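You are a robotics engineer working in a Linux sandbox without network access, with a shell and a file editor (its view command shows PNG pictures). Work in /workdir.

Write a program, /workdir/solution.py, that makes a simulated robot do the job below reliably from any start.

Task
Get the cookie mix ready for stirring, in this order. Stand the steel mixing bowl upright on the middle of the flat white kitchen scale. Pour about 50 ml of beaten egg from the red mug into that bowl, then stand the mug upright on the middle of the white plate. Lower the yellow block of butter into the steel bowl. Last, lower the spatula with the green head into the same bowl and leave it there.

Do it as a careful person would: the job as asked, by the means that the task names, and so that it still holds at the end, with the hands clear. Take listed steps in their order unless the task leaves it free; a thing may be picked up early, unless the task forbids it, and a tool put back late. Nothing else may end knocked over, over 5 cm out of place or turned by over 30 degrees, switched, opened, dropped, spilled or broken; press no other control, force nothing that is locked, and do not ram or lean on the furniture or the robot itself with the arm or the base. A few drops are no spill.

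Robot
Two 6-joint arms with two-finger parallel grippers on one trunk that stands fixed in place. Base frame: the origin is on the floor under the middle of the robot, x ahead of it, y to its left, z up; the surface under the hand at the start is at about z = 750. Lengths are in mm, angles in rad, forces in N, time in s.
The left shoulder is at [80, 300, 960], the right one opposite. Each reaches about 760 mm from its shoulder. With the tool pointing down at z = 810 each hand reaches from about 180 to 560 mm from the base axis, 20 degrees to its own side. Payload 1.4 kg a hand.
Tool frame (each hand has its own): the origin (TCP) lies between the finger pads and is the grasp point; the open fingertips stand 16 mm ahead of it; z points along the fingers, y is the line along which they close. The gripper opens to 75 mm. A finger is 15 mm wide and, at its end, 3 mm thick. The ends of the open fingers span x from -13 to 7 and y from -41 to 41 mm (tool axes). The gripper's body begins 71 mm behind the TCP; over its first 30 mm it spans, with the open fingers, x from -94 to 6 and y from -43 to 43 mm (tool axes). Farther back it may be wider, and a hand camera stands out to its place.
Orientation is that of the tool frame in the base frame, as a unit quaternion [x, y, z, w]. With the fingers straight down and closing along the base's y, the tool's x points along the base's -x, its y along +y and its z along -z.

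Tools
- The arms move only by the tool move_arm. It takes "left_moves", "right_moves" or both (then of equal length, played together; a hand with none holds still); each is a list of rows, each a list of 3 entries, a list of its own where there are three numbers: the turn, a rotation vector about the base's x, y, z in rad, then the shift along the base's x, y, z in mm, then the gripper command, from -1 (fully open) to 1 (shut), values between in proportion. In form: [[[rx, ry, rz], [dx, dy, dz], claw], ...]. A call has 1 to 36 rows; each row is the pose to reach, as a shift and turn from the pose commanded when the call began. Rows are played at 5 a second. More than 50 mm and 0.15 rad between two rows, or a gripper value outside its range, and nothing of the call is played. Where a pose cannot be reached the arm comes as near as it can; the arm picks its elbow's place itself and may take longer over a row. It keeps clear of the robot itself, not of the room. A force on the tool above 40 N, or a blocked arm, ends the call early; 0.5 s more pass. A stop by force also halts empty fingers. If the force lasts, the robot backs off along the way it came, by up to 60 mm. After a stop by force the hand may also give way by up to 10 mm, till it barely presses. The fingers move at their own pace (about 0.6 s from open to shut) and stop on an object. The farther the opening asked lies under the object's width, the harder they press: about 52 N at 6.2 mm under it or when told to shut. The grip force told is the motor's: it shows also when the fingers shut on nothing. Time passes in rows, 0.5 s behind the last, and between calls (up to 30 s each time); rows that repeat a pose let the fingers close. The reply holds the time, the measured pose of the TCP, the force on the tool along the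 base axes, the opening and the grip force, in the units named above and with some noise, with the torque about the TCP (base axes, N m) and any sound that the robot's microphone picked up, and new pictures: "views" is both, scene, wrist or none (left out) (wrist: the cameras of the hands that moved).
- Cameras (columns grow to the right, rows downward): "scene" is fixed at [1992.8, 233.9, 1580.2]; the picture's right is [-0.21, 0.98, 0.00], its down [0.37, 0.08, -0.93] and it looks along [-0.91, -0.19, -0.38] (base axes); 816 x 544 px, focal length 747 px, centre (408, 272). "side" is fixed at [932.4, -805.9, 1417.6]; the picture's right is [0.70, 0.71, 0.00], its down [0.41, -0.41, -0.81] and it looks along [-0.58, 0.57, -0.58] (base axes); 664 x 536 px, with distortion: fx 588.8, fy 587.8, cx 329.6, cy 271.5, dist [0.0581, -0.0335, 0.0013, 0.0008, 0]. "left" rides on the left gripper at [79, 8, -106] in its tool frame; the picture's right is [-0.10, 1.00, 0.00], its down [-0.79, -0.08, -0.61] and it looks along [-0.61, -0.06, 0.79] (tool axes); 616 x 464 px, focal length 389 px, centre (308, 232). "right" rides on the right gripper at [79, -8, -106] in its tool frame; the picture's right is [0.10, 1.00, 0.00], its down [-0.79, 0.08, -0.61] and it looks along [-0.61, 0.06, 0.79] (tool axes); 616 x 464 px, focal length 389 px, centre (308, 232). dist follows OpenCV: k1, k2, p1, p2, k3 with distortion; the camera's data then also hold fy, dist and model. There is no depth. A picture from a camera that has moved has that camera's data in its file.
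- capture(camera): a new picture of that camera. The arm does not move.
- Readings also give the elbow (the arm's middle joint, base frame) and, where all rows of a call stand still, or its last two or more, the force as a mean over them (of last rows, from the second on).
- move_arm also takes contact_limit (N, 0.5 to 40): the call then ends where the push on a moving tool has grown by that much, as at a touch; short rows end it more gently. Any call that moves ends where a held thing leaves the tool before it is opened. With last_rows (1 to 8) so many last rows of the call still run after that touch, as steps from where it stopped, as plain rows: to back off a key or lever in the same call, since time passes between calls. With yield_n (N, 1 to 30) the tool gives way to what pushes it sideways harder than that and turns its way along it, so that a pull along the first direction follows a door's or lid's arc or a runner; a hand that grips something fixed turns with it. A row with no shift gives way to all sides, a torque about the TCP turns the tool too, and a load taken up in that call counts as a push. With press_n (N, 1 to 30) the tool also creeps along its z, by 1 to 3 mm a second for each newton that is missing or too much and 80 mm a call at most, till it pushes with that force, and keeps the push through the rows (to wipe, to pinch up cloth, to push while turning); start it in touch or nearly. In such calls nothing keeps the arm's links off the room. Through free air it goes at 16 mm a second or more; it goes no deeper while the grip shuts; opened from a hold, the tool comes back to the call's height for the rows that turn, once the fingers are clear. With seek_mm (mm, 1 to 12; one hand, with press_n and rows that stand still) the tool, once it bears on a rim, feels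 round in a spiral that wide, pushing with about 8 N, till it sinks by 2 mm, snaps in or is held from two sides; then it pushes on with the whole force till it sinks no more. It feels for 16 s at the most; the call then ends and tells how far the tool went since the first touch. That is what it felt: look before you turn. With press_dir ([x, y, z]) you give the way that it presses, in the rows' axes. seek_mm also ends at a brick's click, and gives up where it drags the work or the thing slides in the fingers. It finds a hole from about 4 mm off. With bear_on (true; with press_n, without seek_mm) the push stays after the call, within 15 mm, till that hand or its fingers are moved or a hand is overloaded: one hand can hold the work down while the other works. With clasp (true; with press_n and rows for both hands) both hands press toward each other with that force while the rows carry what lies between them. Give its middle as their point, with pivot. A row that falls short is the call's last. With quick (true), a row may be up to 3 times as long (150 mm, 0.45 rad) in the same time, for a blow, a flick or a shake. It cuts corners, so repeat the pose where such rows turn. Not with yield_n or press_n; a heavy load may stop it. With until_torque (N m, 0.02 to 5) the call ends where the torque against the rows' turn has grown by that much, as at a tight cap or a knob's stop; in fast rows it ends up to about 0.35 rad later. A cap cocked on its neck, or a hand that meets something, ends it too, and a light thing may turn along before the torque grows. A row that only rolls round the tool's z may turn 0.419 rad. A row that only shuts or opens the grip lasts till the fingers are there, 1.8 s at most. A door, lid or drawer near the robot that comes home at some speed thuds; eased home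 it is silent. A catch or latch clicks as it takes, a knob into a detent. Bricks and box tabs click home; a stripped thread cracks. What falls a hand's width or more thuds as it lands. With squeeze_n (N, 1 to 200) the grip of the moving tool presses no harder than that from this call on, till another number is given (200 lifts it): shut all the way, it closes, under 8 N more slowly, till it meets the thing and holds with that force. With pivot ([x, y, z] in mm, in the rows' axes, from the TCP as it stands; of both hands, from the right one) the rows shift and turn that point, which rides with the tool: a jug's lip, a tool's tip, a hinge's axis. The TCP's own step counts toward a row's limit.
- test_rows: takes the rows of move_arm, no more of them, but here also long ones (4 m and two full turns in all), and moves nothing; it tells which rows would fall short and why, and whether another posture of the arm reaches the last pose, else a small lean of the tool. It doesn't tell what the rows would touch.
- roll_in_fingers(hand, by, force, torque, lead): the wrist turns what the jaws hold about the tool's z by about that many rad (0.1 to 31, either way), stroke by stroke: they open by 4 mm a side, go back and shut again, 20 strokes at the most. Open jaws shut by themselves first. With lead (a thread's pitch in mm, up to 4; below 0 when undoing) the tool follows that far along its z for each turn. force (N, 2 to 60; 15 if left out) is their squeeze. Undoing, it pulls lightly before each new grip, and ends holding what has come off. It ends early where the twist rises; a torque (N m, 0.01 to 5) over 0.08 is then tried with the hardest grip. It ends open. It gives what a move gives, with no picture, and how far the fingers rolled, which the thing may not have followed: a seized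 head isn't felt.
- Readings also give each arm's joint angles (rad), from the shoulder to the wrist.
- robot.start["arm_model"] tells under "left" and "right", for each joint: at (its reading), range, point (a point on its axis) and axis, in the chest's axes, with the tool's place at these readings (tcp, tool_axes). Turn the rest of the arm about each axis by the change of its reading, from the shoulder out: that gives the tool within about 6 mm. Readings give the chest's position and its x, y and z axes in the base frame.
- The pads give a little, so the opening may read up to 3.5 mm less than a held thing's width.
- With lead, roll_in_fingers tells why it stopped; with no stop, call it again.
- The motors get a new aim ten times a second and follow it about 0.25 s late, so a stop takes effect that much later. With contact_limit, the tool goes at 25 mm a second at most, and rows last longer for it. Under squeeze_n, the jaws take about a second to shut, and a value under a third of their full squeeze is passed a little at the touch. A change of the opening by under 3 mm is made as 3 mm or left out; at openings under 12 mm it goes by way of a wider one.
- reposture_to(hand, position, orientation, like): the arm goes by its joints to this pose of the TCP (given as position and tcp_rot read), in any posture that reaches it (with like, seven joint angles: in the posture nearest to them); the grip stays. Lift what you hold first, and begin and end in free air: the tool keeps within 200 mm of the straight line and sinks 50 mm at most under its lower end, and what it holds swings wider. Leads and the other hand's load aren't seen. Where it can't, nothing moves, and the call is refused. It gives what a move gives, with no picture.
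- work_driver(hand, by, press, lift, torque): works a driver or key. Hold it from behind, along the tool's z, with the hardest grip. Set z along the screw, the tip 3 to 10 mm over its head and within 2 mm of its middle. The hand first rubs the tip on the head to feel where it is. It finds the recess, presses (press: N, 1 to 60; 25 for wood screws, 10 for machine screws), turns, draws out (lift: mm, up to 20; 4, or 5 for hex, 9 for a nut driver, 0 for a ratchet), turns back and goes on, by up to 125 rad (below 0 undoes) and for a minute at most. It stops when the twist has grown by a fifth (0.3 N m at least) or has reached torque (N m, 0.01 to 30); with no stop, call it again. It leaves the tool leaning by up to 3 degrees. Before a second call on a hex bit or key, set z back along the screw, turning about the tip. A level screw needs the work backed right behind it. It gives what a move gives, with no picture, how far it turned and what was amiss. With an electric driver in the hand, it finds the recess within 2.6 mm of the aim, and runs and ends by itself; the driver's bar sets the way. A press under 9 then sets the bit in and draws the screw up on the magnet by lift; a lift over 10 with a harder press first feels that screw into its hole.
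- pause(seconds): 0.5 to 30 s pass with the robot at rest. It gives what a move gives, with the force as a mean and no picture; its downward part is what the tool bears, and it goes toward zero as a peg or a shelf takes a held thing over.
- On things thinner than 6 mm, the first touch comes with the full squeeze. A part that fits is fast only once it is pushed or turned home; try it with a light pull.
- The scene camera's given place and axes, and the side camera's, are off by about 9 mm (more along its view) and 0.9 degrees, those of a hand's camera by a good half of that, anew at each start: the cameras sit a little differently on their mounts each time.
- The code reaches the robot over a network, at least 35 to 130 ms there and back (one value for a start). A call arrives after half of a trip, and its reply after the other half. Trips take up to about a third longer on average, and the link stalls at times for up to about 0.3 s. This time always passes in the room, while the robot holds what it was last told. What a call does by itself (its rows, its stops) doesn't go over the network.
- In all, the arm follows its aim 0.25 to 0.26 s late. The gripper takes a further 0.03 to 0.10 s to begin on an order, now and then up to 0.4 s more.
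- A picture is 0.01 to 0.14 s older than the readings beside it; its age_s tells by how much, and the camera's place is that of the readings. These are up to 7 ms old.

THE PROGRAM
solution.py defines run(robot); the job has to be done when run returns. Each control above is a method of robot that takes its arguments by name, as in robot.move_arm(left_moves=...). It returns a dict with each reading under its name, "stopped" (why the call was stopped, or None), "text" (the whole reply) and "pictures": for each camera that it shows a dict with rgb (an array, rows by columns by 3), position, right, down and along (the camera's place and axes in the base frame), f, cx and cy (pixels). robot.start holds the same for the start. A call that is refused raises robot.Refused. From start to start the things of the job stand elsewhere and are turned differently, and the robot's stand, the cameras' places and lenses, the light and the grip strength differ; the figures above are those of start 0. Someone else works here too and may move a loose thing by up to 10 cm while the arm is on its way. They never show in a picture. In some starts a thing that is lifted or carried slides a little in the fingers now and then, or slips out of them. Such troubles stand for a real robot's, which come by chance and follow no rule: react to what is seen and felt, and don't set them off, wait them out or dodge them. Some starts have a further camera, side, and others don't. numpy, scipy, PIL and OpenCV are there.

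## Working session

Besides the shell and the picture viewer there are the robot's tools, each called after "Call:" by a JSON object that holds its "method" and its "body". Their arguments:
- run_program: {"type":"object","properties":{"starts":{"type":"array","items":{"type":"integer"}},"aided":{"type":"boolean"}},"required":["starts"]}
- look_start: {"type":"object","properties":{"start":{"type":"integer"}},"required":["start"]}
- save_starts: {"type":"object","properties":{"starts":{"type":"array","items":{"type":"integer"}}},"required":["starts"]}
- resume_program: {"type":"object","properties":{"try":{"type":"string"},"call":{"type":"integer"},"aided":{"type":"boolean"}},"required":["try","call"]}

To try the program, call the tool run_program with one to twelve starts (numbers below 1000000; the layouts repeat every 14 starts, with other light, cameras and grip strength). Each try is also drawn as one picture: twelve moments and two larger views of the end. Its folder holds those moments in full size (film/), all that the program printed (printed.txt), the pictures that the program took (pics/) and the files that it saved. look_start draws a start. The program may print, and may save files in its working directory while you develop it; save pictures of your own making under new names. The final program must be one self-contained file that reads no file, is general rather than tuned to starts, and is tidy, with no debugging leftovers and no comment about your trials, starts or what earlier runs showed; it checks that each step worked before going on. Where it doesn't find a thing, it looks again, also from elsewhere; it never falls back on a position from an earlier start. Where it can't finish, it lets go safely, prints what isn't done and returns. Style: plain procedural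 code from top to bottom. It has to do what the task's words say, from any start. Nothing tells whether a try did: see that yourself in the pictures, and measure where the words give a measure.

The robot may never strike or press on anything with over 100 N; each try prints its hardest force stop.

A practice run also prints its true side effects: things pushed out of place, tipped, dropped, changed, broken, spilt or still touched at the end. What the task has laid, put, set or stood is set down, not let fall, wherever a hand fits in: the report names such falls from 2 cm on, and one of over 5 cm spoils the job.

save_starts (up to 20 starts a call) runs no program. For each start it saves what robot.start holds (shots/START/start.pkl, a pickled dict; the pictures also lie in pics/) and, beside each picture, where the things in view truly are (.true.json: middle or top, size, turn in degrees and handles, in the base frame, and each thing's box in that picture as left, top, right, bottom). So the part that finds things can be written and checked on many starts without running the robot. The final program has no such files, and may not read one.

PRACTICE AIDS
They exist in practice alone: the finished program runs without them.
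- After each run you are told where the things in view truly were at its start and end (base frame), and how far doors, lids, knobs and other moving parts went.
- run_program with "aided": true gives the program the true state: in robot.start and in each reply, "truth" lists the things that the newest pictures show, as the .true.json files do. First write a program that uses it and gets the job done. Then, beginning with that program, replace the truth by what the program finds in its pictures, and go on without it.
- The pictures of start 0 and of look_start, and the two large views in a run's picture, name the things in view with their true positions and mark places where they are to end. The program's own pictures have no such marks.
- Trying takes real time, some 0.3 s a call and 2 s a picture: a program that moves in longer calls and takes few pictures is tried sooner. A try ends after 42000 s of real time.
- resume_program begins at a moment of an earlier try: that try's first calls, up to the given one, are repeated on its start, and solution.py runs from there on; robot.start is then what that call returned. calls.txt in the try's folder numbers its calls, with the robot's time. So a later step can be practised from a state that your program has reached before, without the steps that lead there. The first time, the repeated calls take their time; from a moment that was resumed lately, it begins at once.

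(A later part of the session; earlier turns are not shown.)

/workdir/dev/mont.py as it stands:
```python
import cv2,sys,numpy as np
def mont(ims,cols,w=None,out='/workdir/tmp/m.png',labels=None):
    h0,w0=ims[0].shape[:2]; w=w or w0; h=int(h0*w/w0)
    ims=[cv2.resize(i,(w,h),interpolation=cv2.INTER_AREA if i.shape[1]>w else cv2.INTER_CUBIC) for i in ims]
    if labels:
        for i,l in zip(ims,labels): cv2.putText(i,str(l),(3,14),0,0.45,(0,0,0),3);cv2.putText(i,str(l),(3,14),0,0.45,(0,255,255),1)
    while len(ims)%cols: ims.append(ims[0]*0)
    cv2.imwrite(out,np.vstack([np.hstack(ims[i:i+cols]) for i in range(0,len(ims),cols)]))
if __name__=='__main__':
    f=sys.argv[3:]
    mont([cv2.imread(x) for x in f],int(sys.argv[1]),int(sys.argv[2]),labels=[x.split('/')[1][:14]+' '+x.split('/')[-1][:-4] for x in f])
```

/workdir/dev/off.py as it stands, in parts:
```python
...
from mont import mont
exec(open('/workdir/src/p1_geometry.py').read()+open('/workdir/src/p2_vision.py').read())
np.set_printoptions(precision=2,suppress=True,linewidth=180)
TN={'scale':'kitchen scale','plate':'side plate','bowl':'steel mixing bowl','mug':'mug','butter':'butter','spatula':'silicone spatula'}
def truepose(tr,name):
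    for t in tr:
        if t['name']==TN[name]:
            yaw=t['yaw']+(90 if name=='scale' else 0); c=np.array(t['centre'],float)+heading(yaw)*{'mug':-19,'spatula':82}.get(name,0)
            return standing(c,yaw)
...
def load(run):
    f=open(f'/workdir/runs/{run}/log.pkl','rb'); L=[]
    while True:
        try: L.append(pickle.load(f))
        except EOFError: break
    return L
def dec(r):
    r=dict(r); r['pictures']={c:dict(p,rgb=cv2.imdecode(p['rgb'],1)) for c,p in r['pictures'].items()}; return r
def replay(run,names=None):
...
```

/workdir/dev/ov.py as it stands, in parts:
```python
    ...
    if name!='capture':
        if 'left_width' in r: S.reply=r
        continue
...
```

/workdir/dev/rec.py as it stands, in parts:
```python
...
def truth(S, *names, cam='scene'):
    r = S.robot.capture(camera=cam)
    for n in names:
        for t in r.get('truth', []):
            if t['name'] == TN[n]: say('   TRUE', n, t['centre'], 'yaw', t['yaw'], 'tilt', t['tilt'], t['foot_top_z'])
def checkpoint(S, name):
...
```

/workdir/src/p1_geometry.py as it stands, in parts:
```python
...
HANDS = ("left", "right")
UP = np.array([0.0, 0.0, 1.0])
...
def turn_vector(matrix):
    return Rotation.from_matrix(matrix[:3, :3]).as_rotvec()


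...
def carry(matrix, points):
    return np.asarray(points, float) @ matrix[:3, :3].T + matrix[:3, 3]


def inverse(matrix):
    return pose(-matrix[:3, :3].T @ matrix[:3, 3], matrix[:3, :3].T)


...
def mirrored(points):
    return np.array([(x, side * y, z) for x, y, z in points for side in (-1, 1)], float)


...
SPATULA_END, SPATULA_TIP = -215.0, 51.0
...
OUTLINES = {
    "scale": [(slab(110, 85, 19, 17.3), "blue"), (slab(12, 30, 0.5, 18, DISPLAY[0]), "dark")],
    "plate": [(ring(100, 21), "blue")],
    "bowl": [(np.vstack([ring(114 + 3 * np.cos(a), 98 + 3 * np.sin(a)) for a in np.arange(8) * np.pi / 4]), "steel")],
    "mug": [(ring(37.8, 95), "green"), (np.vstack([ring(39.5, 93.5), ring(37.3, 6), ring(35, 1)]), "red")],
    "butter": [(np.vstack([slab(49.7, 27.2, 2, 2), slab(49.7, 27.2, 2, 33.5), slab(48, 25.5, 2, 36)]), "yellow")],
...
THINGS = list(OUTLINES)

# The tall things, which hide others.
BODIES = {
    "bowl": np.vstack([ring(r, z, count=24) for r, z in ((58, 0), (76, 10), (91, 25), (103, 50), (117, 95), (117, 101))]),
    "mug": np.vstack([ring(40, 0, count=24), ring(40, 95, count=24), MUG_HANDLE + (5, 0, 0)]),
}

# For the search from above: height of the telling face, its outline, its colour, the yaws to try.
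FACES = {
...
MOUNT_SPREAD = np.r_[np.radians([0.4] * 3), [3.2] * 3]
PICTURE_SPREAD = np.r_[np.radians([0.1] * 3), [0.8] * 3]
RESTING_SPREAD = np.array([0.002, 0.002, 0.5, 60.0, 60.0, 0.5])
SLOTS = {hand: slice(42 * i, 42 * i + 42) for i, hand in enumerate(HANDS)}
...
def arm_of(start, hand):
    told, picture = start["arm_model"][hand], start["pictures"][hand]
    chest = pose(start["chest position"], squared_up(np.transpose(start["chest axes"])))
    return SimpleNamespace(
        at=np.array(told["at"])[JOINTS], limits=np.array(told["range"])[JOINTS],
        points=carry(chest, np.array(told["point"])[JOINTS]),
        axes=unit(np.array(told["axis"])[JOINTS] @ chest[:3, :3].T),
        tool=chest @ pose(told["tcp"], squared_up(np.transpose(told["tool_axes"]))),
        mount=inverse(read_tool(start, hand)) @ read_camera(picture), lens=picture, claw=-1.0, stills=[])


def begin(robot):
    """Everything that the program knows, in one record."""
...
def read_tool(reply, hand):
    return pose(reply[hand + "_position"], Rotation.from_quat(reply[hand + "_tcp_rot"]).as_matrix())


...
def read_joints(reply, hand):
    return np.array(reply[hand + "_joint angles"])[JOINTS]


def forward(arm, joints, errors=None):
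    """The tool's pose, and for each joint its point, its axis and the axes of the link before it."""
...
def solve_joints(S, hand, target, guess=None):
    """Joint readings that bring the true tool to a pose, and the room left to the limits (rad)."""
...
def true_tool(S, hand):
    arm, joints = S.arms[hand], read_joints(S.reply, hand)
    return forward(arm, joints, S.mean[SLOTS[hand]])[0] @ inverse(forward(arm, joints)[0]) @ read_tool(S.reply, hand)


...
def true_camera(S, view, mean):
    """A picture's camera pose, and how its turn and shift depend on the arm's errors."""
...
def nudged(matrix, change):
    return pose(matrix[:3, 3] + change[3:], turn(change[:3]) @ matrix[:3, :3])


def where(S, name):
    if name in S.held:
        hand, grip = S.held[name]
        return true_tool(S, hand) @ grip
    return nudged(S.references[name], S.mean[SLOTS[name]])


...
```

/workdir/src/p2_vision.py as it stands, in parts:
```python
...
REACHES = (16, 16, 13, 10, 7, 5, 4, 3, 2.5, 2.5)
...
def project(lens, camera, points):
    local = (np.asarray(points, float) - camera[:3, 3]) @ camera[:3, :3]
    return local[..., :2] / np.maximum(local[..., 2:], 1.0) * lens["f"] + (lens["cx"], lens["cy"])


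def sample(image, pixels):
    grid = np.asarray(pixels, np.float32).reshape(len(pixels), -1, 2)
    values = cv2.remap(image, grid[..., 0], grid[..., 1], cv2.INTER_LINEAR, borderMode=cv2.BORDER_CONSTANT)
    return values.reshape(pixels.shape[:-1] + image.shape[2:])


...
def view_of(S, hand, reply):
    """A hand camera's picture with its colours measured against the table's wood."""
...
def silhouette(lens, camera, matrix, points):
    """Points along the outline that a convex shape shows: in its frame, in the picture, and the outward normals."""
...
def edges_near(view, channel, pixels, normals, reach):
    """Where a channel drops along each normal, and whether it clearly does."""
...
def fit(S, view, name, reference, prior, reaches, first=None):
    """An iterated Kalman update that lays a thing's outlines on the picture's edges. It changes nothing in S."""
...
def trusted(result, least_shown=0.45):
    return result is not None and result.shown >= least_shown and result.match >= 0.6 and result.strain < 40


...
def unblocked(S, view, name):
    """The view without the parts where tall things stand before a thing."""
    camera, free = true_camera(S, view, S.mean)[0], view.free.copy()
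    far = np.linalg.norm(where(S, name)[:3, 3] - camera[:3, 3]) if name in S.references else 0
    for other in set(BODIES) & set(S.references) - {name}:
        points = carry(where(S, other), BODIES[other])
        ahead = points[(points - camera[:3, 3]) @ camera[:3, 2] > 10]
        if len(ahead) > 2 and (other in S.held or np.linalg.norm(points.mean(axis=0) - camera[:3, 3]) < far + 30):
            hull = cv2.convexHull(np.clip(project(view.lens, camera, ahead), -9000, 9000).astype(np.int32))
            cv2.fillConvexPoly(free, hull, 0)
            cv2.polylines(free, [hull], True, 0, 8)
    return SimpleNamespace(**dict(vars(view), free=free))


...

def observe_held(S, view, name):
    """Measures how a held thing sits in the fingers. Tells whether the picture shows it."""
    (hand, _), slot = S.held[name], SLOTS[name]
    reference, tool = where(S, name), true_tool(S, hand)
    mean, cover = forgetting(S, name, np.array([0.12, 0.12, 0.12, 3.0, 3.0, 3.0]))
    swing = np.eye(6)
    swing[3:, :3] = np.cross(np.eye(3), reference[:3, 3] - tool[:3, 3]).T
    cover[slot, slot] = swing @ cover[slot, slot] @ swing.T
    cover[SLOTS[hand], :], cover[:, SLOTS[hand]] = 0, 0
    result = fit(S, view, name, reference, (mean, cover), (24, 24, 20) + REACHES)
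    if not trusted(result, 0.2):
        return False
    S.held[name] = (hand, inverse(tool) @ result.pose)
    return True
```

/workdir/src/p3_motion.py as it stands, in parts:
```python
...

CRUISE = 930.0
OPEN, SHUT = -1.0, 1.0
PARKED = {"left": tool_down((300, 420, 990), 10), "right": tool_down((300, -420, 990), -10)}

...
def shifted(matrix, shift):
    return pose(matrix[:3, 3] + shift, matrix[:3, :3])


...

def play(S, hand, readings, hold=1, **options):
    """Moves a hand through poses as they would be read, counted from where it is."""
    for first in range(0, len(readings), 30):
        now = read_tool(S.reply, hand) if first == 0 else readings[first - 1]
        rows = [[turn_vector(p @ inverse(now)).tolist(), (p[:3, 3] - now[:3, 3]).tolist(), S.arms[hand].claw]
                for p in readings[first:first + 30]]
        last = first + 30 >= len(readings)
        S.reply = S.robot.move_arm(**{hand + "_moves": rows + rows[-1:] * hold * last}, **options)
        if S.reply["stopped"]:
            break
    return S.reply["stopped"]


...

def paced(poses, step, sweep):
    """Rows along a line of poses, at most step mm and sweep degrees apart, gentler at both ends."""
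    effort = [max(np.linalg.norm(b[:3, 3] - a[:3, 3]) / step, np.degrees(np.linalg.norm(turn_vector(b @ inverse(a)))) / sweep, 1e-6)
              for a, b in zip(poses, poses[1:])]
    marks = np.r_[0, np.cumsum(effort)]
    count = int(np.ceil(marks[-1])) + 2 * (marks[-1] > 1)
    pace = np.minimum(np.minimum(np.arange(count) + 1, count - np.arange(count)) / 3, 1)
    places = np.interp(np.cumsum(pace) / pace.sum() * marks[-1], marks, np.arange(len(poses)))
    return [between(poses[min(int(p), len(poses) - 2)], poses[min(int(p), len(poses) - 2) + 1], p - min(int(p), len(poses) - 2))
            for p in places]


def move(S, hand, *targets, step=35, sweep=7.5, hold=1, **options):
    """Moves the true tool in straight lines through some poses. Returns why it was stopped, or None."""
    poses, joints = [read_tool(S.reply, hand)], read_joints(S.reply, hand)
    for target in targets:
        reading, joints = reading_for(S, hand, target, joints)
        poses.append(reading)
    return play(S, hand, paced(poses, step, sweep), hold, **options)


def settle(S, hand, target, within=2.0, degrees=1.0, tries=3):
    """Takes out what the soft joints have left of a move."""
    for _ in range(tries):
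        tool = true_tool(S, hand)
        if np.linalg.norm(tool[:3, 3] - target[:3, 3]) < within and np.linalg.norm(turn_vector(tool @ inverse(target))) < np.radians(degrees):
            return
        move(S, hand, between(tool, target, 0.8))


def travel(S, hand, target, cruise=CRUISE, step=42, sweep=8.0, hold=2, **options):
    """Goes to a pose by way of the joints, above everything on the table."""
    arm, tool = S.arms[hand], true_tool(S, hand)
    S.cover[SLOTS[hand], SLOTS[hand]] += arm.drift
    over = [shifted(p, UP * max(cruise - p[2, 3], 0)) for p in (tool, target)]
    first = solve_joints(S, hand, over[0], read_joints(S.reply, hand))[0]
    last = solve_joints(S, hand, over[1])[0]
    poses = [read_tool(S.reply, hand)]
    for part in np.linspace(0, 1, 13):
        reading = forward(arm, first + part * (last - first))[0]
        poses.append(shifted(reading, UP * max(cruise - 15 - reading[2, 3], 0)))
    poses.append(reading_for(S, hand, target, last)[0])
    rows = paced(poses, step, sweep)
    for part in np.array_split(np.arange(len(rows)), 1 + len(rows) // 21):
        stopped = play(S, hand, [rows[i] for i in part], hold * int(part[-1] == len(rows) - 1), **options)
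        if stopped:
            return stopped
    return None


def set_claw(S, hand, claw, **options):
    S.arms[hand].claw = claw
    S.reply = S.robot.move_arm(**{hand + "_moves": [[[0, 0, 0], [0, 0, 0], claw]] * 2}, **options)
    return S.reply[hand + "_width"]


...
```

View /workdir/tmp/m.png

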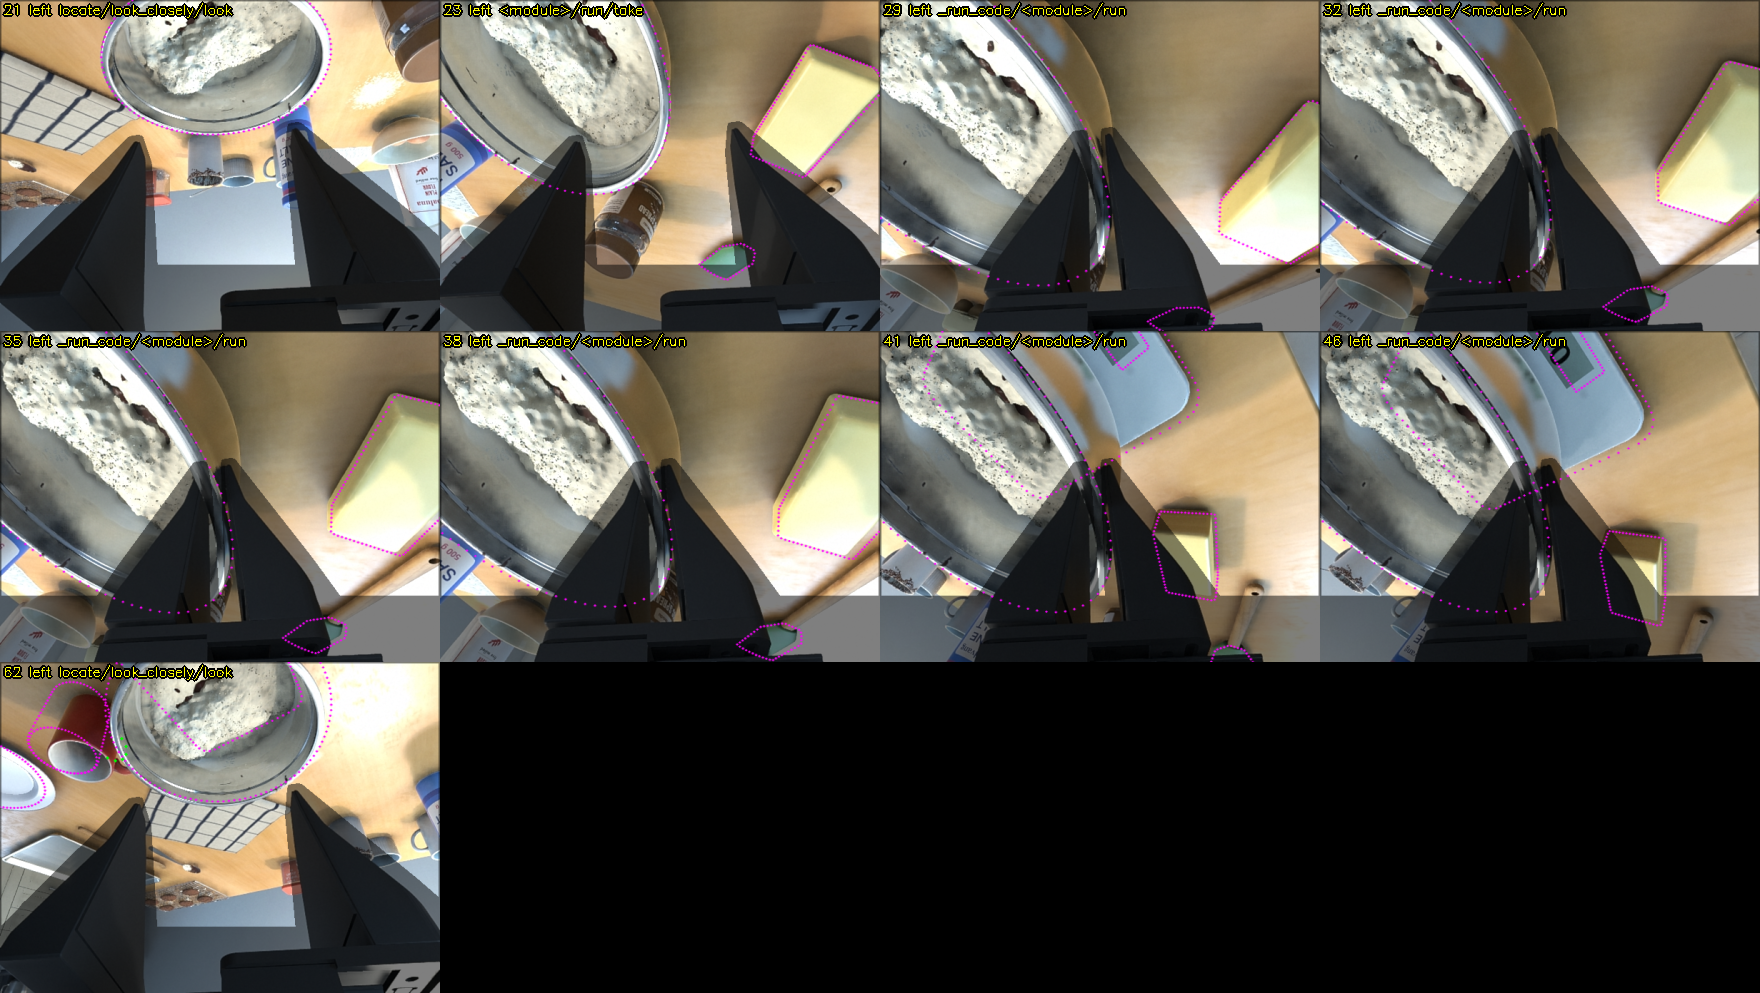

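```bash
cd /workdir; cat > tmp/t16.py <<'E'
exec(open('/workdir/dev/off.py').read())
for run in sys.argv[1:]:
    L=load(run); S=begin(SimpleNamespace(start=dec(L[0][3]))); h='left'; cmd=read_tool(L[0][3],h); arm=S.arms[h]
    for n,name,kw,r,st,stack in L[1:]:
        if name!='move_arm' or h+'_moves' not in kw: continue
        row=kw[h+'_moves'][-1]; cmd=nudged(cmd,np.r_[row[0],row[1]]); q=read_joints(r,h); m=read_tool(r,h)
        qc=solve_joints(S,h,cmd@inverse(m)@forward(arm,q)[0] if 0 else forward(arm,q)[0]@inverse(m)@cmd,q)[0]
        tq=''
        if 'bowl' in st['held']:
            com=carry(m@st['held']['bowl'][1],(0,0,35)); tq=np.array([np.cross(com-p,(0,0,-7.4))@a/1000 for p,a,_ in forward(arm,q)[1]])
        print(n,(cmd[:3,3]-m[:3,3]).round(1),np.degrees(qc-q).round(1),tq,r[h+'_moment'],r[h+'_contact_force'])
print(r['text'])
E
python3 tmp/t16.py 007_start7 007_start5
```

```text
1 [0.9 0.2 5.8] [-0.  -0.9 -0.3  0.   0.   0.1]  [-0.02, -0.04, 0.0] [0.3, 0.1, -1.9]
12 [-1.2  0.9  2.1] [-0.2 -0.7  0.3 -0.2 -0.1 -0.3]  [0.0, -0.03, 0.08] [3.3, 1.8, 0.9]
14 [-2.  -2.6  0.2] [ 0.4 -0.6  0.5 -0.2 -0.2  0.6]  [0.02, -0.01, -0.05] [3.8, -0.4, 0.5]
16 [ 3.  -2.8  1. ] [ 0.1  0.5 -0.8 -0.  -0.   0.3]  [0.01, 0.06, -0.03] [-3.4, 2.1, -2.4]
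18 [ 3.6  1.  -1.6] [-0.3  0.4 -0.2 -0.6 -0.2 -0.3]  [-0.03, 0.05, 0.0] [-3.9, 0.3, -1.2]
20 [ 4.4  1.5 -1.6] [-0.3  0.7 -0.6 -0.4 -0.1 -0.3]  [-0.03, 0.06, 0.01] [-4.6, -0.1, -2.0]
22 [-0.3 -0.5 -4.8] [ 0.   0.7  0.   0.  -0.1  0.5]  [0.03, 0.03, -0.03] [0.3, -0.3, 1.9]
24 [-1.3 -1.7 -4.7] [ 0.2  0.4  0.4 -0.3 -0.   0.4]  [0.0, 0.02, -0.02] [-1.7, 0.6, 0.1]
25 [-2.2 -1.3 -6.9] [0.2 0.9 0.  0.  0.2 0.2]  [0.01, 0.05, -0.01] [-0.1, 0.3, 2.6]
26 [-7.3  4.6 -6.4] [-0.6  0.6  0.2  1.5 -0.1  0.8]  [0.28, -0.17, -0.12] [0.3, -1.8, 0.5]
28 [-4.9  4.1  7.6] [-0.6 -0.9 -0.8  3.  -0.2  0.7] [ 0.    4.01  2.89  1.23  0.41 -0.08] [0.04, -0.18, -0.21] [0.8, -1.0, -4.8]
31 [ 4.5 -4.3 20.5] [-0.1 -2.2 -0.6  0.6 -1.9 -0.5] [ 0.    3.93  2.83  1.1   0.39 -0.05] [0.07, 0.04, 0.18] [8.0, 0.1, -6.2]
34 [23.2 -9.9 35.9] [ 0.2 -3.1 -1.  -3.4 -3.2 -0.4] [ 0.    3.85  2.81  1.1   0.42 -0.06] [0.14, 0.43, 0.09] [6.6, 1.0, -7.6]
37 [ 43.5 -12.5  53.1] [ 0.2 -3.7 -1.9 -7.5 -4.3  0.1] [ 0.    3.84  2.8   1.1   0.46 -0.05] [0.15, 0.82, 0.07] [1.9, 0.7, -8.7]
40 [ 42.4 -21.9  46.9] [ 0.2 -3.7 -1.9 -8.6 -3.2  1. ] [ 0.    2.95  2.81  1.18  0.56 -0.08] [0.35, 0.95, -0.1] [4.2, 0.7, -6.7]
43 [ 47.2 -26.3  52.8] [ 0.1 -3.6 -2.2 -9.6 -4.2  1.2] [ 0.    2.92  2.8   1.24  0.5  -0.08] [0.52, 0.95, -0.03] [5.1, -0.6, -9.4]
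44 [ 46.6 -26.8  54.5] [ -0.1  -3.5  -2.2 -10.1  -4.8   1.1] [ 0.    2.97  2.85  1.29  0.51 -0.08] [0.56, 0.94, -0.09] [1.6, 0.2, -9.3]
45 [ 46.5 -25.9  54.6] [ -0.1  -3.4  -2.3 -10.1  -4.7   0.8] [ 0.    2.98  2.86  1.3   0.54 -0.07] [0.51, 0.93, 0.0] [3.5, -1.8, -11.5]
48 [ 47.8 -25.   47.7] [ -0.1  -2.3  -1.7 -11.3  -4.2   1.1] [ 0.    2.98  2.85  1.34  0.56 -0.08] [0.51, 1.02, -0.02] [0.4, 0.6, -5.7]
50 [ 48.3 -24.1  45.8] [ -0.1  -1.9  -2.  -10.9  -3.9   1. ] [ 0.    2.98  2.82  1.34  0.55 -0.08] [0.47, 1.0, -0.06] [-0.3, -0.8, -5.9]
52 [ 49.  -24.   44.6] [ -0.1  -1.6  -2.4 -10.4  -3.7   1. ] [ 0.    2.98  2.81  1.33  0.55 -0.08] [0.46, 0.91, -0.04] [-3.1, 0.2, -7.0]
54 [ 48.3 -23.   43.6] [-0.1 -1.5 -2.6 -9.8 -3.5  0.9] [ 0.    2.99  2.81  1.34  0.55 -0.08] [0.43, 0.86, -0.07] [-5.0, 0.9, -6.7]
56 [ 47.1 -22.1  42.5] [-0.1 -1.5 -2.6 -9.3 -3.2  0.8] [ 0.    2.99  2.81  1.33  0.55 -0.08] [0.4, 0.81, 0.0] [-5.1, 1.1, -5.9]
58 [19.  -7.8 20.7] [-0.2 -0.9 -1.2 -3.5 -1.2  0.5]  [0.03, 0.05, 0.05] [-0.6, 1.1, -3.6]
59 [2.2 0.9 5.7] [-0.3 -0.3 -0.8  0.5 -0.2 -0.4]  [-0.01, -0.05, 0.07] [0.0, -1.4, -2.6]
61 [ 1.  -0.3 -0.8] [ 0.2  0.4 -0.4  0.2  0.4 -0.4]  [-0.03, 0.02, 0.03] [-1.2, 1.7, -0.9]
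1 [ 0.3 -0.2  5.2] [ 0.  -0.6 -0.5  0.4 -0.  -0.1]  [-0.02, -0.02, -0.01] [0.2, 0.3, -1.8]
12 [-0.6  1.2  1.6] [-0.4 -0.5  0.2 -0.2 -0.3  0.1]  [0.0, 0.05, 0.01] [4.5, 1.3, 1.3]
14 [-1.2 -0.7  0.5] [ 0.2 -0.8  0.7 -0.5 -0.  -0.3]  [0.03, 0.05, 0.06] [4.0, 0.1, 2.4]
16 [-0.3 -1.2 -0.7] [ 0.3  0.3 -0.2  0.2  0.1 -0.2]  [-0.01, -0.04, -0.03] [-4.1, 2.5, -2.3]
18 [ 0.6  1.3 -3.1] [-0.2  0.4  0.1 -0.1 -0.1 -0. ]  [0.0, -0.06, 0.02] [-6.8, 0.5, -3.5]
20 [-0.1  1.3  3.4] [-0.3 -0.8  0.5 -0.5 -0.3 -0.1]  [0.06, 0.06, -0.01] [4.7, -1.5, 2.9]
22 [ 0.1  0.4 -1.2] [-0.2  0.   0.3 -0.5 -0.3  0. ]  [0.01, 0.04, 0.0] [2.9, -1.4, 1.2]
24 [-1.5  0.2 -5. ] [-0.1  0.6  0.3 -0.3 -0.2  0.1]  [0.06, 0.06, 0.02] [-0.2, -0.2, 1.5]
25 [-1.6  0.3 -4.3] [-0.1  0.5  0.2 -0.  -0.1  0.1]  [-0.02, 0.01, 0.02] [-1.2, -0.1, 1.1]
26 [-1.4 -0.7 -4.3] [ 0.2  0.6  0.1 -0.1  0.2  0.3]  [0.0, 0.06, -0.01] [-0.6, 0.5, 1.1]
27 [-7.5  3.3 -7.6] [-0.3  0.6  0.3  1.3  0.5  1.2]  [0.37, -0.2, -0.12] [-1.8, -0.4, 1.3]
29 [-6.2  2.8  4.4] [-0.3 -1.2 -0.   2.6  0.4  1.4] [ 0.    3.66  2.99  1.43  0.5  -0.15] [0.21, -0.2, -0.24] [2.0, -0.3, -4.3]
32 [ 8.  -2.4 19.9] [-0.2 -2.1 -0.9  0.1 -1.5 -0.5] [ 0.    3.55  2.97  1.36  0.45 -0.13] [-0.01, -0.01, 0.06] [1.7, -0.7, -7.3]
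35 [ 29.6 -10.3  40.9] [-0.  -3.3 -1.3 -5.  -4.1  0.1] [ 0.    3.46  2.93  1.32  0.48 -0.12] [0.21, 0.46, 0.1] [4.8, 0.8, -8.6]
38 [49.8 -9.3 60.2] [ 0.1 -3.9 -2.6 -8.5 -3.1  0.8] [ 0.    3.5   2.97  1.36  0.47 -0.15] [0.1, 0.84, -0.01] [2.9, 0.7, -10.8]
41 [ 37.4 -25.1  50.4] [ 0.2 -3.1 -1.8 -9.4 -4.9  0.8] [ 0.    2.7   3.12  1.46  0.64 -0.18] [0.52, 0.74, 0.12] [6.4, -0.3, -7.8]
44 [ 39.4 -27.1  51.2] [  0.1  -2.8  -1.7 -10.8  -5.3   0.7] [ 0.    2.65  3.08  1.46  0.66 -0.15] [0.63, 0.82, 0.07] [5.9, -0.2, -6.9]
45 [ 38.4 -27.8  52.1] [ -0.1  -2.5  -1.9 -10.6  -6.1   0.4] [ 0.    2.67  3.1   1.5   0.65 -0.16] [0.75, 0.79, 0.17] [5.5, -1.8, -8.4]
46 [ 39.  -28.   51.9] [  0.1  -2.3  -2.1 -10.5  -5.7   0.6] [ 0.    2.66  3.09  1.49  0.68 -0.15] [0.7, 0.79, 0.11] [1.1, -0.2, -7.4]
49 [ 39.6 -28.   49.4] [  0.2  -1.8  -2.2 -10.4  -5.4   0.8] [ 0.    2.66  3.03  1.51  0.67 -0.16] [0.68, 0.78, 0.11] [0.1, -0.2, -5.7]
51 [ 40.8 -28.1  48.9] [  0.2  -1.6  -2.5 -10.1  -5.1   1. ] [ 0.    2.65  3.01  1.5   0.68 -0.16] [0.66, 0.79, 0.01] [-0.8, 0.6, -6.1]
53 [ 41.8 -27.4  48.6] [ 0.1 -1.3 -2.8 -9.9 -5.   1. ] [ 0.    2.66  3.01  1.5   0.67 -0.16] [0.62, 0.77, -0.01] [-2.9, 2.2, -7.3]
55 [ 42.4 -26.5  48.2] [-0.1 -1.2 -2.9 -9.7 -5.   1. ] [ 0.    2.66  3.01  1.5   0.67 -0.16] [0.52, 0.66, -0.02] [-4.7, 1.8, -7.0]
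57 [ 42.  -26.1  48.2] [-0.1 -1.2 -3.  -9.3 -4.9  1. ] [ 0.    2.67  3.01  1.5   0.67 -0.16] [0.54, 0.67, 0.05] [-4.3, 0.9, -6.7]
59 [ 20.9 -11.1  27.3] [-0.1 -0.9 -2.  -3.7 -2.   0.6]  [0.11, 0.04, 0.04] [-2.8, 2.0, -5.2]
60 [1.6 0.5 5. ] [-0.3 -0.1 -0.9  0.6 -0.3 -0.5]  [-0.02, 0.0, 0.01] [0.0, -1.8, -2.3]
62 [ 1.5  0.  -0.5] [-0.   0.6 -0.6  0.3  0.  -0.6]  [-0.07, 0.02, 0.03] [-3.8, 2.1, -3.8]
taken
```

```bash
cd /workdir; cat > tmp/t17.py <<'E'
exec(open('/workdir/dev/off.py').read())
# per-picture camera from things pinned at truth (6-dof), then static model fit and residuals
from scipy.optimize import least_squares
def cams(run):
    L=load(run); r0=dec(L[0][3]); S=begin(SimpleNamespace(start=r0)); out=[]; TR={t['name']:t for t in r0['truth']}
    for i,(n,name,kw,r,st,stack) in enumerate(L):
        if name!='capture':
            if 'left_width' in r: S.reply=r
            continue
        for t in r.get('truth',[]): TR[t['name']]=t
        if 'truth' in stack: continue
        r=dec(r); st=L[min(i+1,len(L)-1)][4]
        for k,v in st.items(): setattr(S,k,v)
        S.cover=S.cover.astype(float)
        for h in r['pictures']:
            if h not in HANDS or any(a==h for a,_ in S.held.values()): continue
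            S.arms[h].stills=[0]*3; v=view_of(S,h,r); cam=true_camera(S,v,S.mean)[0]
            T={}
            for x in THINGS:
                t=TR.get(TN[x])
                if t is not None and t['tilt']<1 and x not in S.held: T[x]=shifted_(truepose([t],x),t['foot_top_z'][0]-750)
            near=[x for x in T if x in S.references]
            if not near: continue
            x0=min(near,key=lambda x:np.linalg.norm(project(v.lens,cam,where(S,x)[:3,3])-(308,110)))
            cam[:2,3]+=T[x0][:2,3]-where(S,x0)[:2,3]; cam0=cam.copy(); c=np.zeros(6)
            for reach in (24,20,16,12,9,7,5,4,3,2.5,2.5):
                A=[];B=[];tot=0
                for x in T:
                    for pts,ch in OUTLINES[x]:
                        al,px,nm=silhouette(v.lens,cam,T[x],pts)
                        if not len(al): continue
                        e,cl=edges_near(v,ch,px,nm,reach); fr=sample(v.free,px)>.99; w=carry(T[x],al); lo=carry(inverse(cam),w)
                        pull=(np.c_[nm,-(nm*lo[:,:2]).sum(1)/lo[:,2]]*v.lens['f']/lo[:,2:])@cam[:3,:3].T
                        A.append(np.c_[np.cross(pull,w-cam[:3,3]),-pull][cl&fr]); B.append(((e-px)*nm).sum(1)[cl&fr]); tot+=fr.sum()
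                A,B=np.vstack(A),np.concatenate(B); wt=1/(1+(B/(.45*reach))**2)/max(1.5,.35*reach)**2
                H=A.T@(wt[:,None]*A); P=np.diag(1/np.r_[[.05]*3,[15]*3]**2); c=np.linalg.solve(H+P,A.T@(wt*(B+A@c))); cam=nudged(cam0,c)
            m=(abs(B)<1.3).sum()/max(tot,1)
            if m>.55 and tot>50: out.append((n,v,cam,H+1e-3*P,m))
    return S,out
def shifted_(T,dz): T=T.copy(); T[2,3]+=dz; return T
if __name__=='__main__':
  for run in sys.argv[1:]:
    S,O=cams(run); pickle.dump([(n,v.hand,v.joints,v.mount,c,H,m) for n,v,c,H,m in O],open(f'/workdir/tmp/cams_{run}.pkl','wb'))
    S0=begin(S.robot)
    for h in HANDS:
        o=[e for e in O if e[1].hand==h]; sl=SLOTS[h]; Li=np.linalg.cholesky(np.linalg.inv(S0.cover[sl,sl])).T
        def errs(p):
            mean=np.zeros(len(S.mean)); mean[sl]=p; return [np.r_[turn_vector(c@inverse(k)),c[:3,3]-k[:3,3]] for k,c in [(true_camera(S,v,mean)[0],c) for n,v,c,H,m in o]]
        W=[np.linalg.cholesky(np.linalg.inv(np.linalg.inv(H)+np.diag(PICTURE_SPREAD**2))).T for n,v,c,H,m in o]
        R=least_squares(lambda p:np.r_[Li@p,np.concatenate([w@e for w,e in zip(W,errs(p))])],np.zeros(42),x_scale=np.sqrt(np.diag(S0.cover[sl,sl])))
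        print(run,h,'prior',round(((Li@R.x)**2).sum(),1))
        for e,w,(n,v,c,H,m) in zip(errs(R.x),W,o): print('  ',n,round(m,2),np.degrees(v.joints).round(),np.degrees(e[:3]).round(2),e[3:].round(1),round(((w@e)**2).sum(),1))
E
python3 tmp/t17.py 007_start7 007_start5
```

```text
007_start7 left prior 11.5
   13 0.92 [-25.  18.  85.  77.  90.  -0.] [-0.19  0.35  0.03] [1.3 1.3 1.2] 3.0
   15 0.79 [  4.   5. 101.  77.  89.  -2.] [0.16 0.11 0.12] [ 0.7 -0.9  1.1] 1.8
   17 0.86 [ 33.   7. 101.  67.  89.   1.] [-0.09  0.25 -0.13] [ 1.5  0.7 -0.1] 3.1
   19 0.94 [11. 16. 86. 62. 89.  2.] [ 0.36 -0.13  0.25] [-1.1 -3.9 -0.4] 8.6
   21 0.82 [ 4. 23. 76. 55. 89.  1.] [-0.03  0.1   0.38] [ 0.1 -1.7  0.5] 0.3
   23 0.87 [-2. 23. 94. 47. 88. 85.] [ 0.07  0.03 -0.1 ] [-0.2 -0.1  0. ] 0.8
   62 0.58 [25. 10. 79. 74. 88.  1.] [-0.21 -0.33 -0.1 ] [-0.8  1.8 -1.2] 5.1
007_start7 right prior 17.2
   4 1.0 [-25.  18.  84.  77.  90.  -1.] [ 0.4  -0.4  -2.69] [-4.7  4.5 -1. ] 3.4
   6 0.72 [  5.   5. 103.  72.  91.  -1.] [0.12 0.23 0.24] [ 1.7 -1.4  2.1] 6.9
   8 0.7 [33. 27. 75. 77. 91.  0.] [ 0.17 -0.31  0.02] [-0.  -0.7 -1.9] 7.5
   10 0.66 [11. 35. 54. 81. 90.  1.] [-0.03  0.21 -0.19] [-1.1  0.3 -1.3] 8.8
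007_start5 left prior 18.2
   13 0.92 [-25.  18.  85.  77.  90.  -1.] [-0.35 -0.01 -0.29] [ 0.5  1.7 -2.2] 6.7
   15 0.82 [  5.   4. 101.  74.  89.  -0.] [0.11 0.03 0.14] [-0.2  0.1  0.6] 2.8
   17 0.76 [32. 24. 74. 77. 89. -3.] [-0.07  0.17  0.18] [ 1.6  0.6 -0.6] 6.1
   19 0.99 [11. 36. 51. 80. 90. -4.] [ 0.07 -0.04 -0.26] [-0.3  0.   0.7] 4.1
   21 0.98 [ 5. 22. 70. 66. 90. -3.] [-0.22  0.17 -0.13] [0.6 1.3 1. ] 1.5
   23 0.89 [ -2.   6. 115.  37.  89.  80.] [-0.1  -0.05 -0.17] [-0.6  0.3  1.1] 2.3
007_start5 right prior 19.8
   4 1.0 [-25.  18.  85.  77.  90.  -1.] [-0.43 -2.5  -3.29] [-15.8   7.2  -2.6] 3.7
   6 0.71 [  5.   4. 101.  73.  89.   0.] [-0.07  0.07 -0.27] [0.1 0.  0.4] 5.1
   8 0.73 [32. 24. 75. 76. 89.  1.] [ 0.05 -0.39  0.44] [-0.7 -0.  -1.2] 10.5
```

```bash
cd /workdir; python3 - <<'E'
s=open('src/p1_geometry.py').read()
s=s.replace("PICTURE_SPREAD = np.r_[np.radians([0.1] * 3), [0.8] * 3]","PICTURE_SPREAD = np.r_[np.radians([0.2] * 3), [1.2] * 3]")
s=s.replace("lens=picture, claw=-1.0, stills=[])","lens=picture, stills=[],\n        claw=-1.0, command=read_tool(start, hand), load=None, borne=None)")
s=s.replace('''# The tall things, which hide others.
''','''# Points round the things that are carried.
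''').replace('''MUG_HANDLE + (5, 0, 0)]),
''','''MUG_HANDLE + (5, 0, 0)]),
    "butter": OUTLINES["butter"][0][0],
    "spatula": np.vstack([OUTLINES["spatula"][0][0], mirrored([(x, 9, 6) for x in np.linspace(SPATULA_END, -60, 9)])]),
''')
open('src/p1_geometry.py','w').write(s)

s=open('src/p2_vision.py').read()
s=s.replace('for other in set(BODIES) & set(S.references) - {name}:','for other in ({"bowl", "mug"} & set(S.references) | set(S.held)) - {name}:')
a=s.index('def observe_held')
s=s[:a]+'''def fit_loosely(S, view, name, pivot, degrees, shift, least_shown):
    """A thing's pose as this camera has it, free to swing about a point; None if it is not seen there."""
    reference, slot = where(S, name), SLOTS[name]
    swing = np.eye(6)
    swing[3:, :3] = np.cross(np.eye(3), reference[:3, 3] - pivot).T
    mean, cover = S.mean.copy(), np.zeros_like(S.cover)
    mean[slot], cover[slot, slot] = 0, swing @ np.diag(np.r_[[np.radians(degrees)] * 3, [shift] * 3] ** 2) @ swing.T
    result = fit(S, unblocked(S, view, name), name, reference, (mean, cover), (24, 24, 20) + REACHES)
    return true_camera(S, view, mean)[0] @ inverse(result.camera) @ result.pose if trusted(result, least_shown) else None


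def observe_held(S, view, name):
    """Measures how a held thing sits in the fingers. Tells whether the picture shows it."""
    tool = true_tool(S, view.hand)
    seen = fit_loosely(S, view, name, tool[:3, 3], 7, 3, 0.2)
    if seen is not None:
        S.held[name] = (view.hand, inverse(tool) @ seen)
    return seen is not None
'''
open('src/p2_vision.py','w').write(s)

s=open('src/p3_motion.py').read()
a=s.index('def play('); b=s.index('def paced(')
s=s[:a]+'''def play(S, hand, origin, poses, hold=1, **options):
    """Leads a hand's command as from one pose through the others. Returns why it was stopped, or None."""
    arm = S.arms[hand]
    for part in np.array_split(np.arange(len(poses)), 1 + len(poses) // 21):
        rows = [[turn_vector(poses[i] @ inverse(origin)).tolist(), (poses[i][:3, 3] - origin[:3, 3]).tolist(), arm.claw] for i in part]
        S.reply = S.robot.move_arm(**{hand + "_moves": rows + rows[-1:] * hold * int(part[-1] == len(poses) - 1)}, **options)
        arm.command, origin = nudged(arm.command, np.r_[rows[-1][0], rows[-1][1]]), poses[part[-1]]
        if S.reply["stopped"]:
            arm.command = read_tool(S.reply, hand)
            break
    return S.reply["stopped"]


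def aim(arm, joints, load):
    """The command at which the soft joints come to some readings under a load (newtons, point in the tool frame)."""
    tool, links = forward(arm, joints)
    if load is None:
        return tool
    torques = [np.cross(carry(tool, load[1]) - point, -UP * load[0]) @ axis / 1000 for point, axis, _ in links]
    return forward(arm, joints - np.divide(torques, STIFFNESS))[0]


'''+s[b:]
a=s.index('def move('); b=s.index('def settle(')
s=s[:a]+'''def move(S, hand, *targets, origin=None, step=35, sweep=7.5, hold=1, **options):
    """Moves the true tool in straight lines through some poses, counting from where it is or from an earlier target."""
    arm, joints = S.arms[hand], read_joints(S.reply, hand)
    poses = [aim(arm, joints if origin is None else solve_joints(S, hand, origin, joints)[0], arm.borne)]
    for target in targets:
        joints = solve_joints(S, hand, target, joints)[0]
        poses.append(aim(arm, joints, arm.load))
    arm.borne = arm.load
    return play(S, hand, poses[0], paced(poses, step, sweep), hold, **options)


'''+s[b:]
a=s.index('    first = solve_joints(S, hand, over[0]'); b=s.index('def set_claw')
s=s[:a]+'''    first = solve_joints(S, hand, over[0], read_joints(S.reply, hand))[0]
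    last = solve_joints(S, hand, over[1])[0]
    poses = [aim(arm, read_joints(S.reply, hand), arm.borne)]
    for part in np.linspace(0, 1, 13):
        way = aim(arm, first + part * (last - first), arm.load)
        poses.append(shifted(way, UP * max(cruise - 15 - way[2, 3], 0)))
    poses.append(aim(arm, solve_joints(S, hand, target, last)[0], arm.load))
    arm.borne = arm.load
    return play(S, hand, poses[0], paced(poses, step, sweep), hold, **options)


def unload(S, hand):
    """Lets the command back to where the tool is, so that the arm does not spring when the fingers open."""
    arm = S.arms[hand]
    arm.load = arm.borne = None
    play(S, hand, arm.command, paced([arm.command, read_tool(S.reply, hand)], 14, 2.5))


'''+s[b:]
s=s.replace("CRUISE = 930.0\n","CRUISE = 930.0\nSTIFFNESS = np.array([80.0, 80.0, 80.0, 10.0, 10.0, 10.0])\n")
open('src/p3_motion.py','w').write(s)

s=open('src/p1_geometry.py').read()
s=s.replace('''    arm, joints = S.arms[hand], read_joints(S.reply, hand)
    return forward(arm, joints, S.mean[SLOTS[hand]])[0] @ inverse(forward(arm, joints)[0]) @ read_tool(S.reply, hand)''','''    arm, joints = S.arms[hand], read_joints(S.reply, hand)
    return forward(arm, joints, S.mean[SLOTS[hand]])[0] @ inverse(forward(arm, joints)[0]) @ read_tool(S.reply, hand)''')
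open('src/p1_geometry.py','w').write(s)
E
cat > tmp/t18.py <<'E'
exec(open('/workdir/dev/off.py').read())
for run in sys.argv[1:]:
    L=load(run); S=begin(SimpleNamespace(start=dec(L[0][3]))); D=[]
    for n,name,kw,r,st,stack in L[1:]:
        if name!='move_arm': continue
        for h in HANDS:
            d=inverse(forward(S.arms[h],read_joints(r,h))[0])@read_tool(r,h); D.append(np.r_[d[:3,3],np.degrees(turn_vector(d))])
    D=np.array(D); print(D.mean(0),D.std(0),abs(D).max(0))
E
python3 tmp/t18.py 007_start7 007_start5
```

```text
[-0.04 -0.05  0.02  0.02 -0.02  0.01] [0.23 0.24 0.22 0.05 0.06 0.07] [0.5  0.66 0.58 0.2  0.15 0.15]
[ 0.06  0.06  0.05  0.01  0.   -0.01] [0.27 0.28 0.2  0.05 0.05 0.05] [0.78 0.53 0.71 0.16 0.14 0.13]
```

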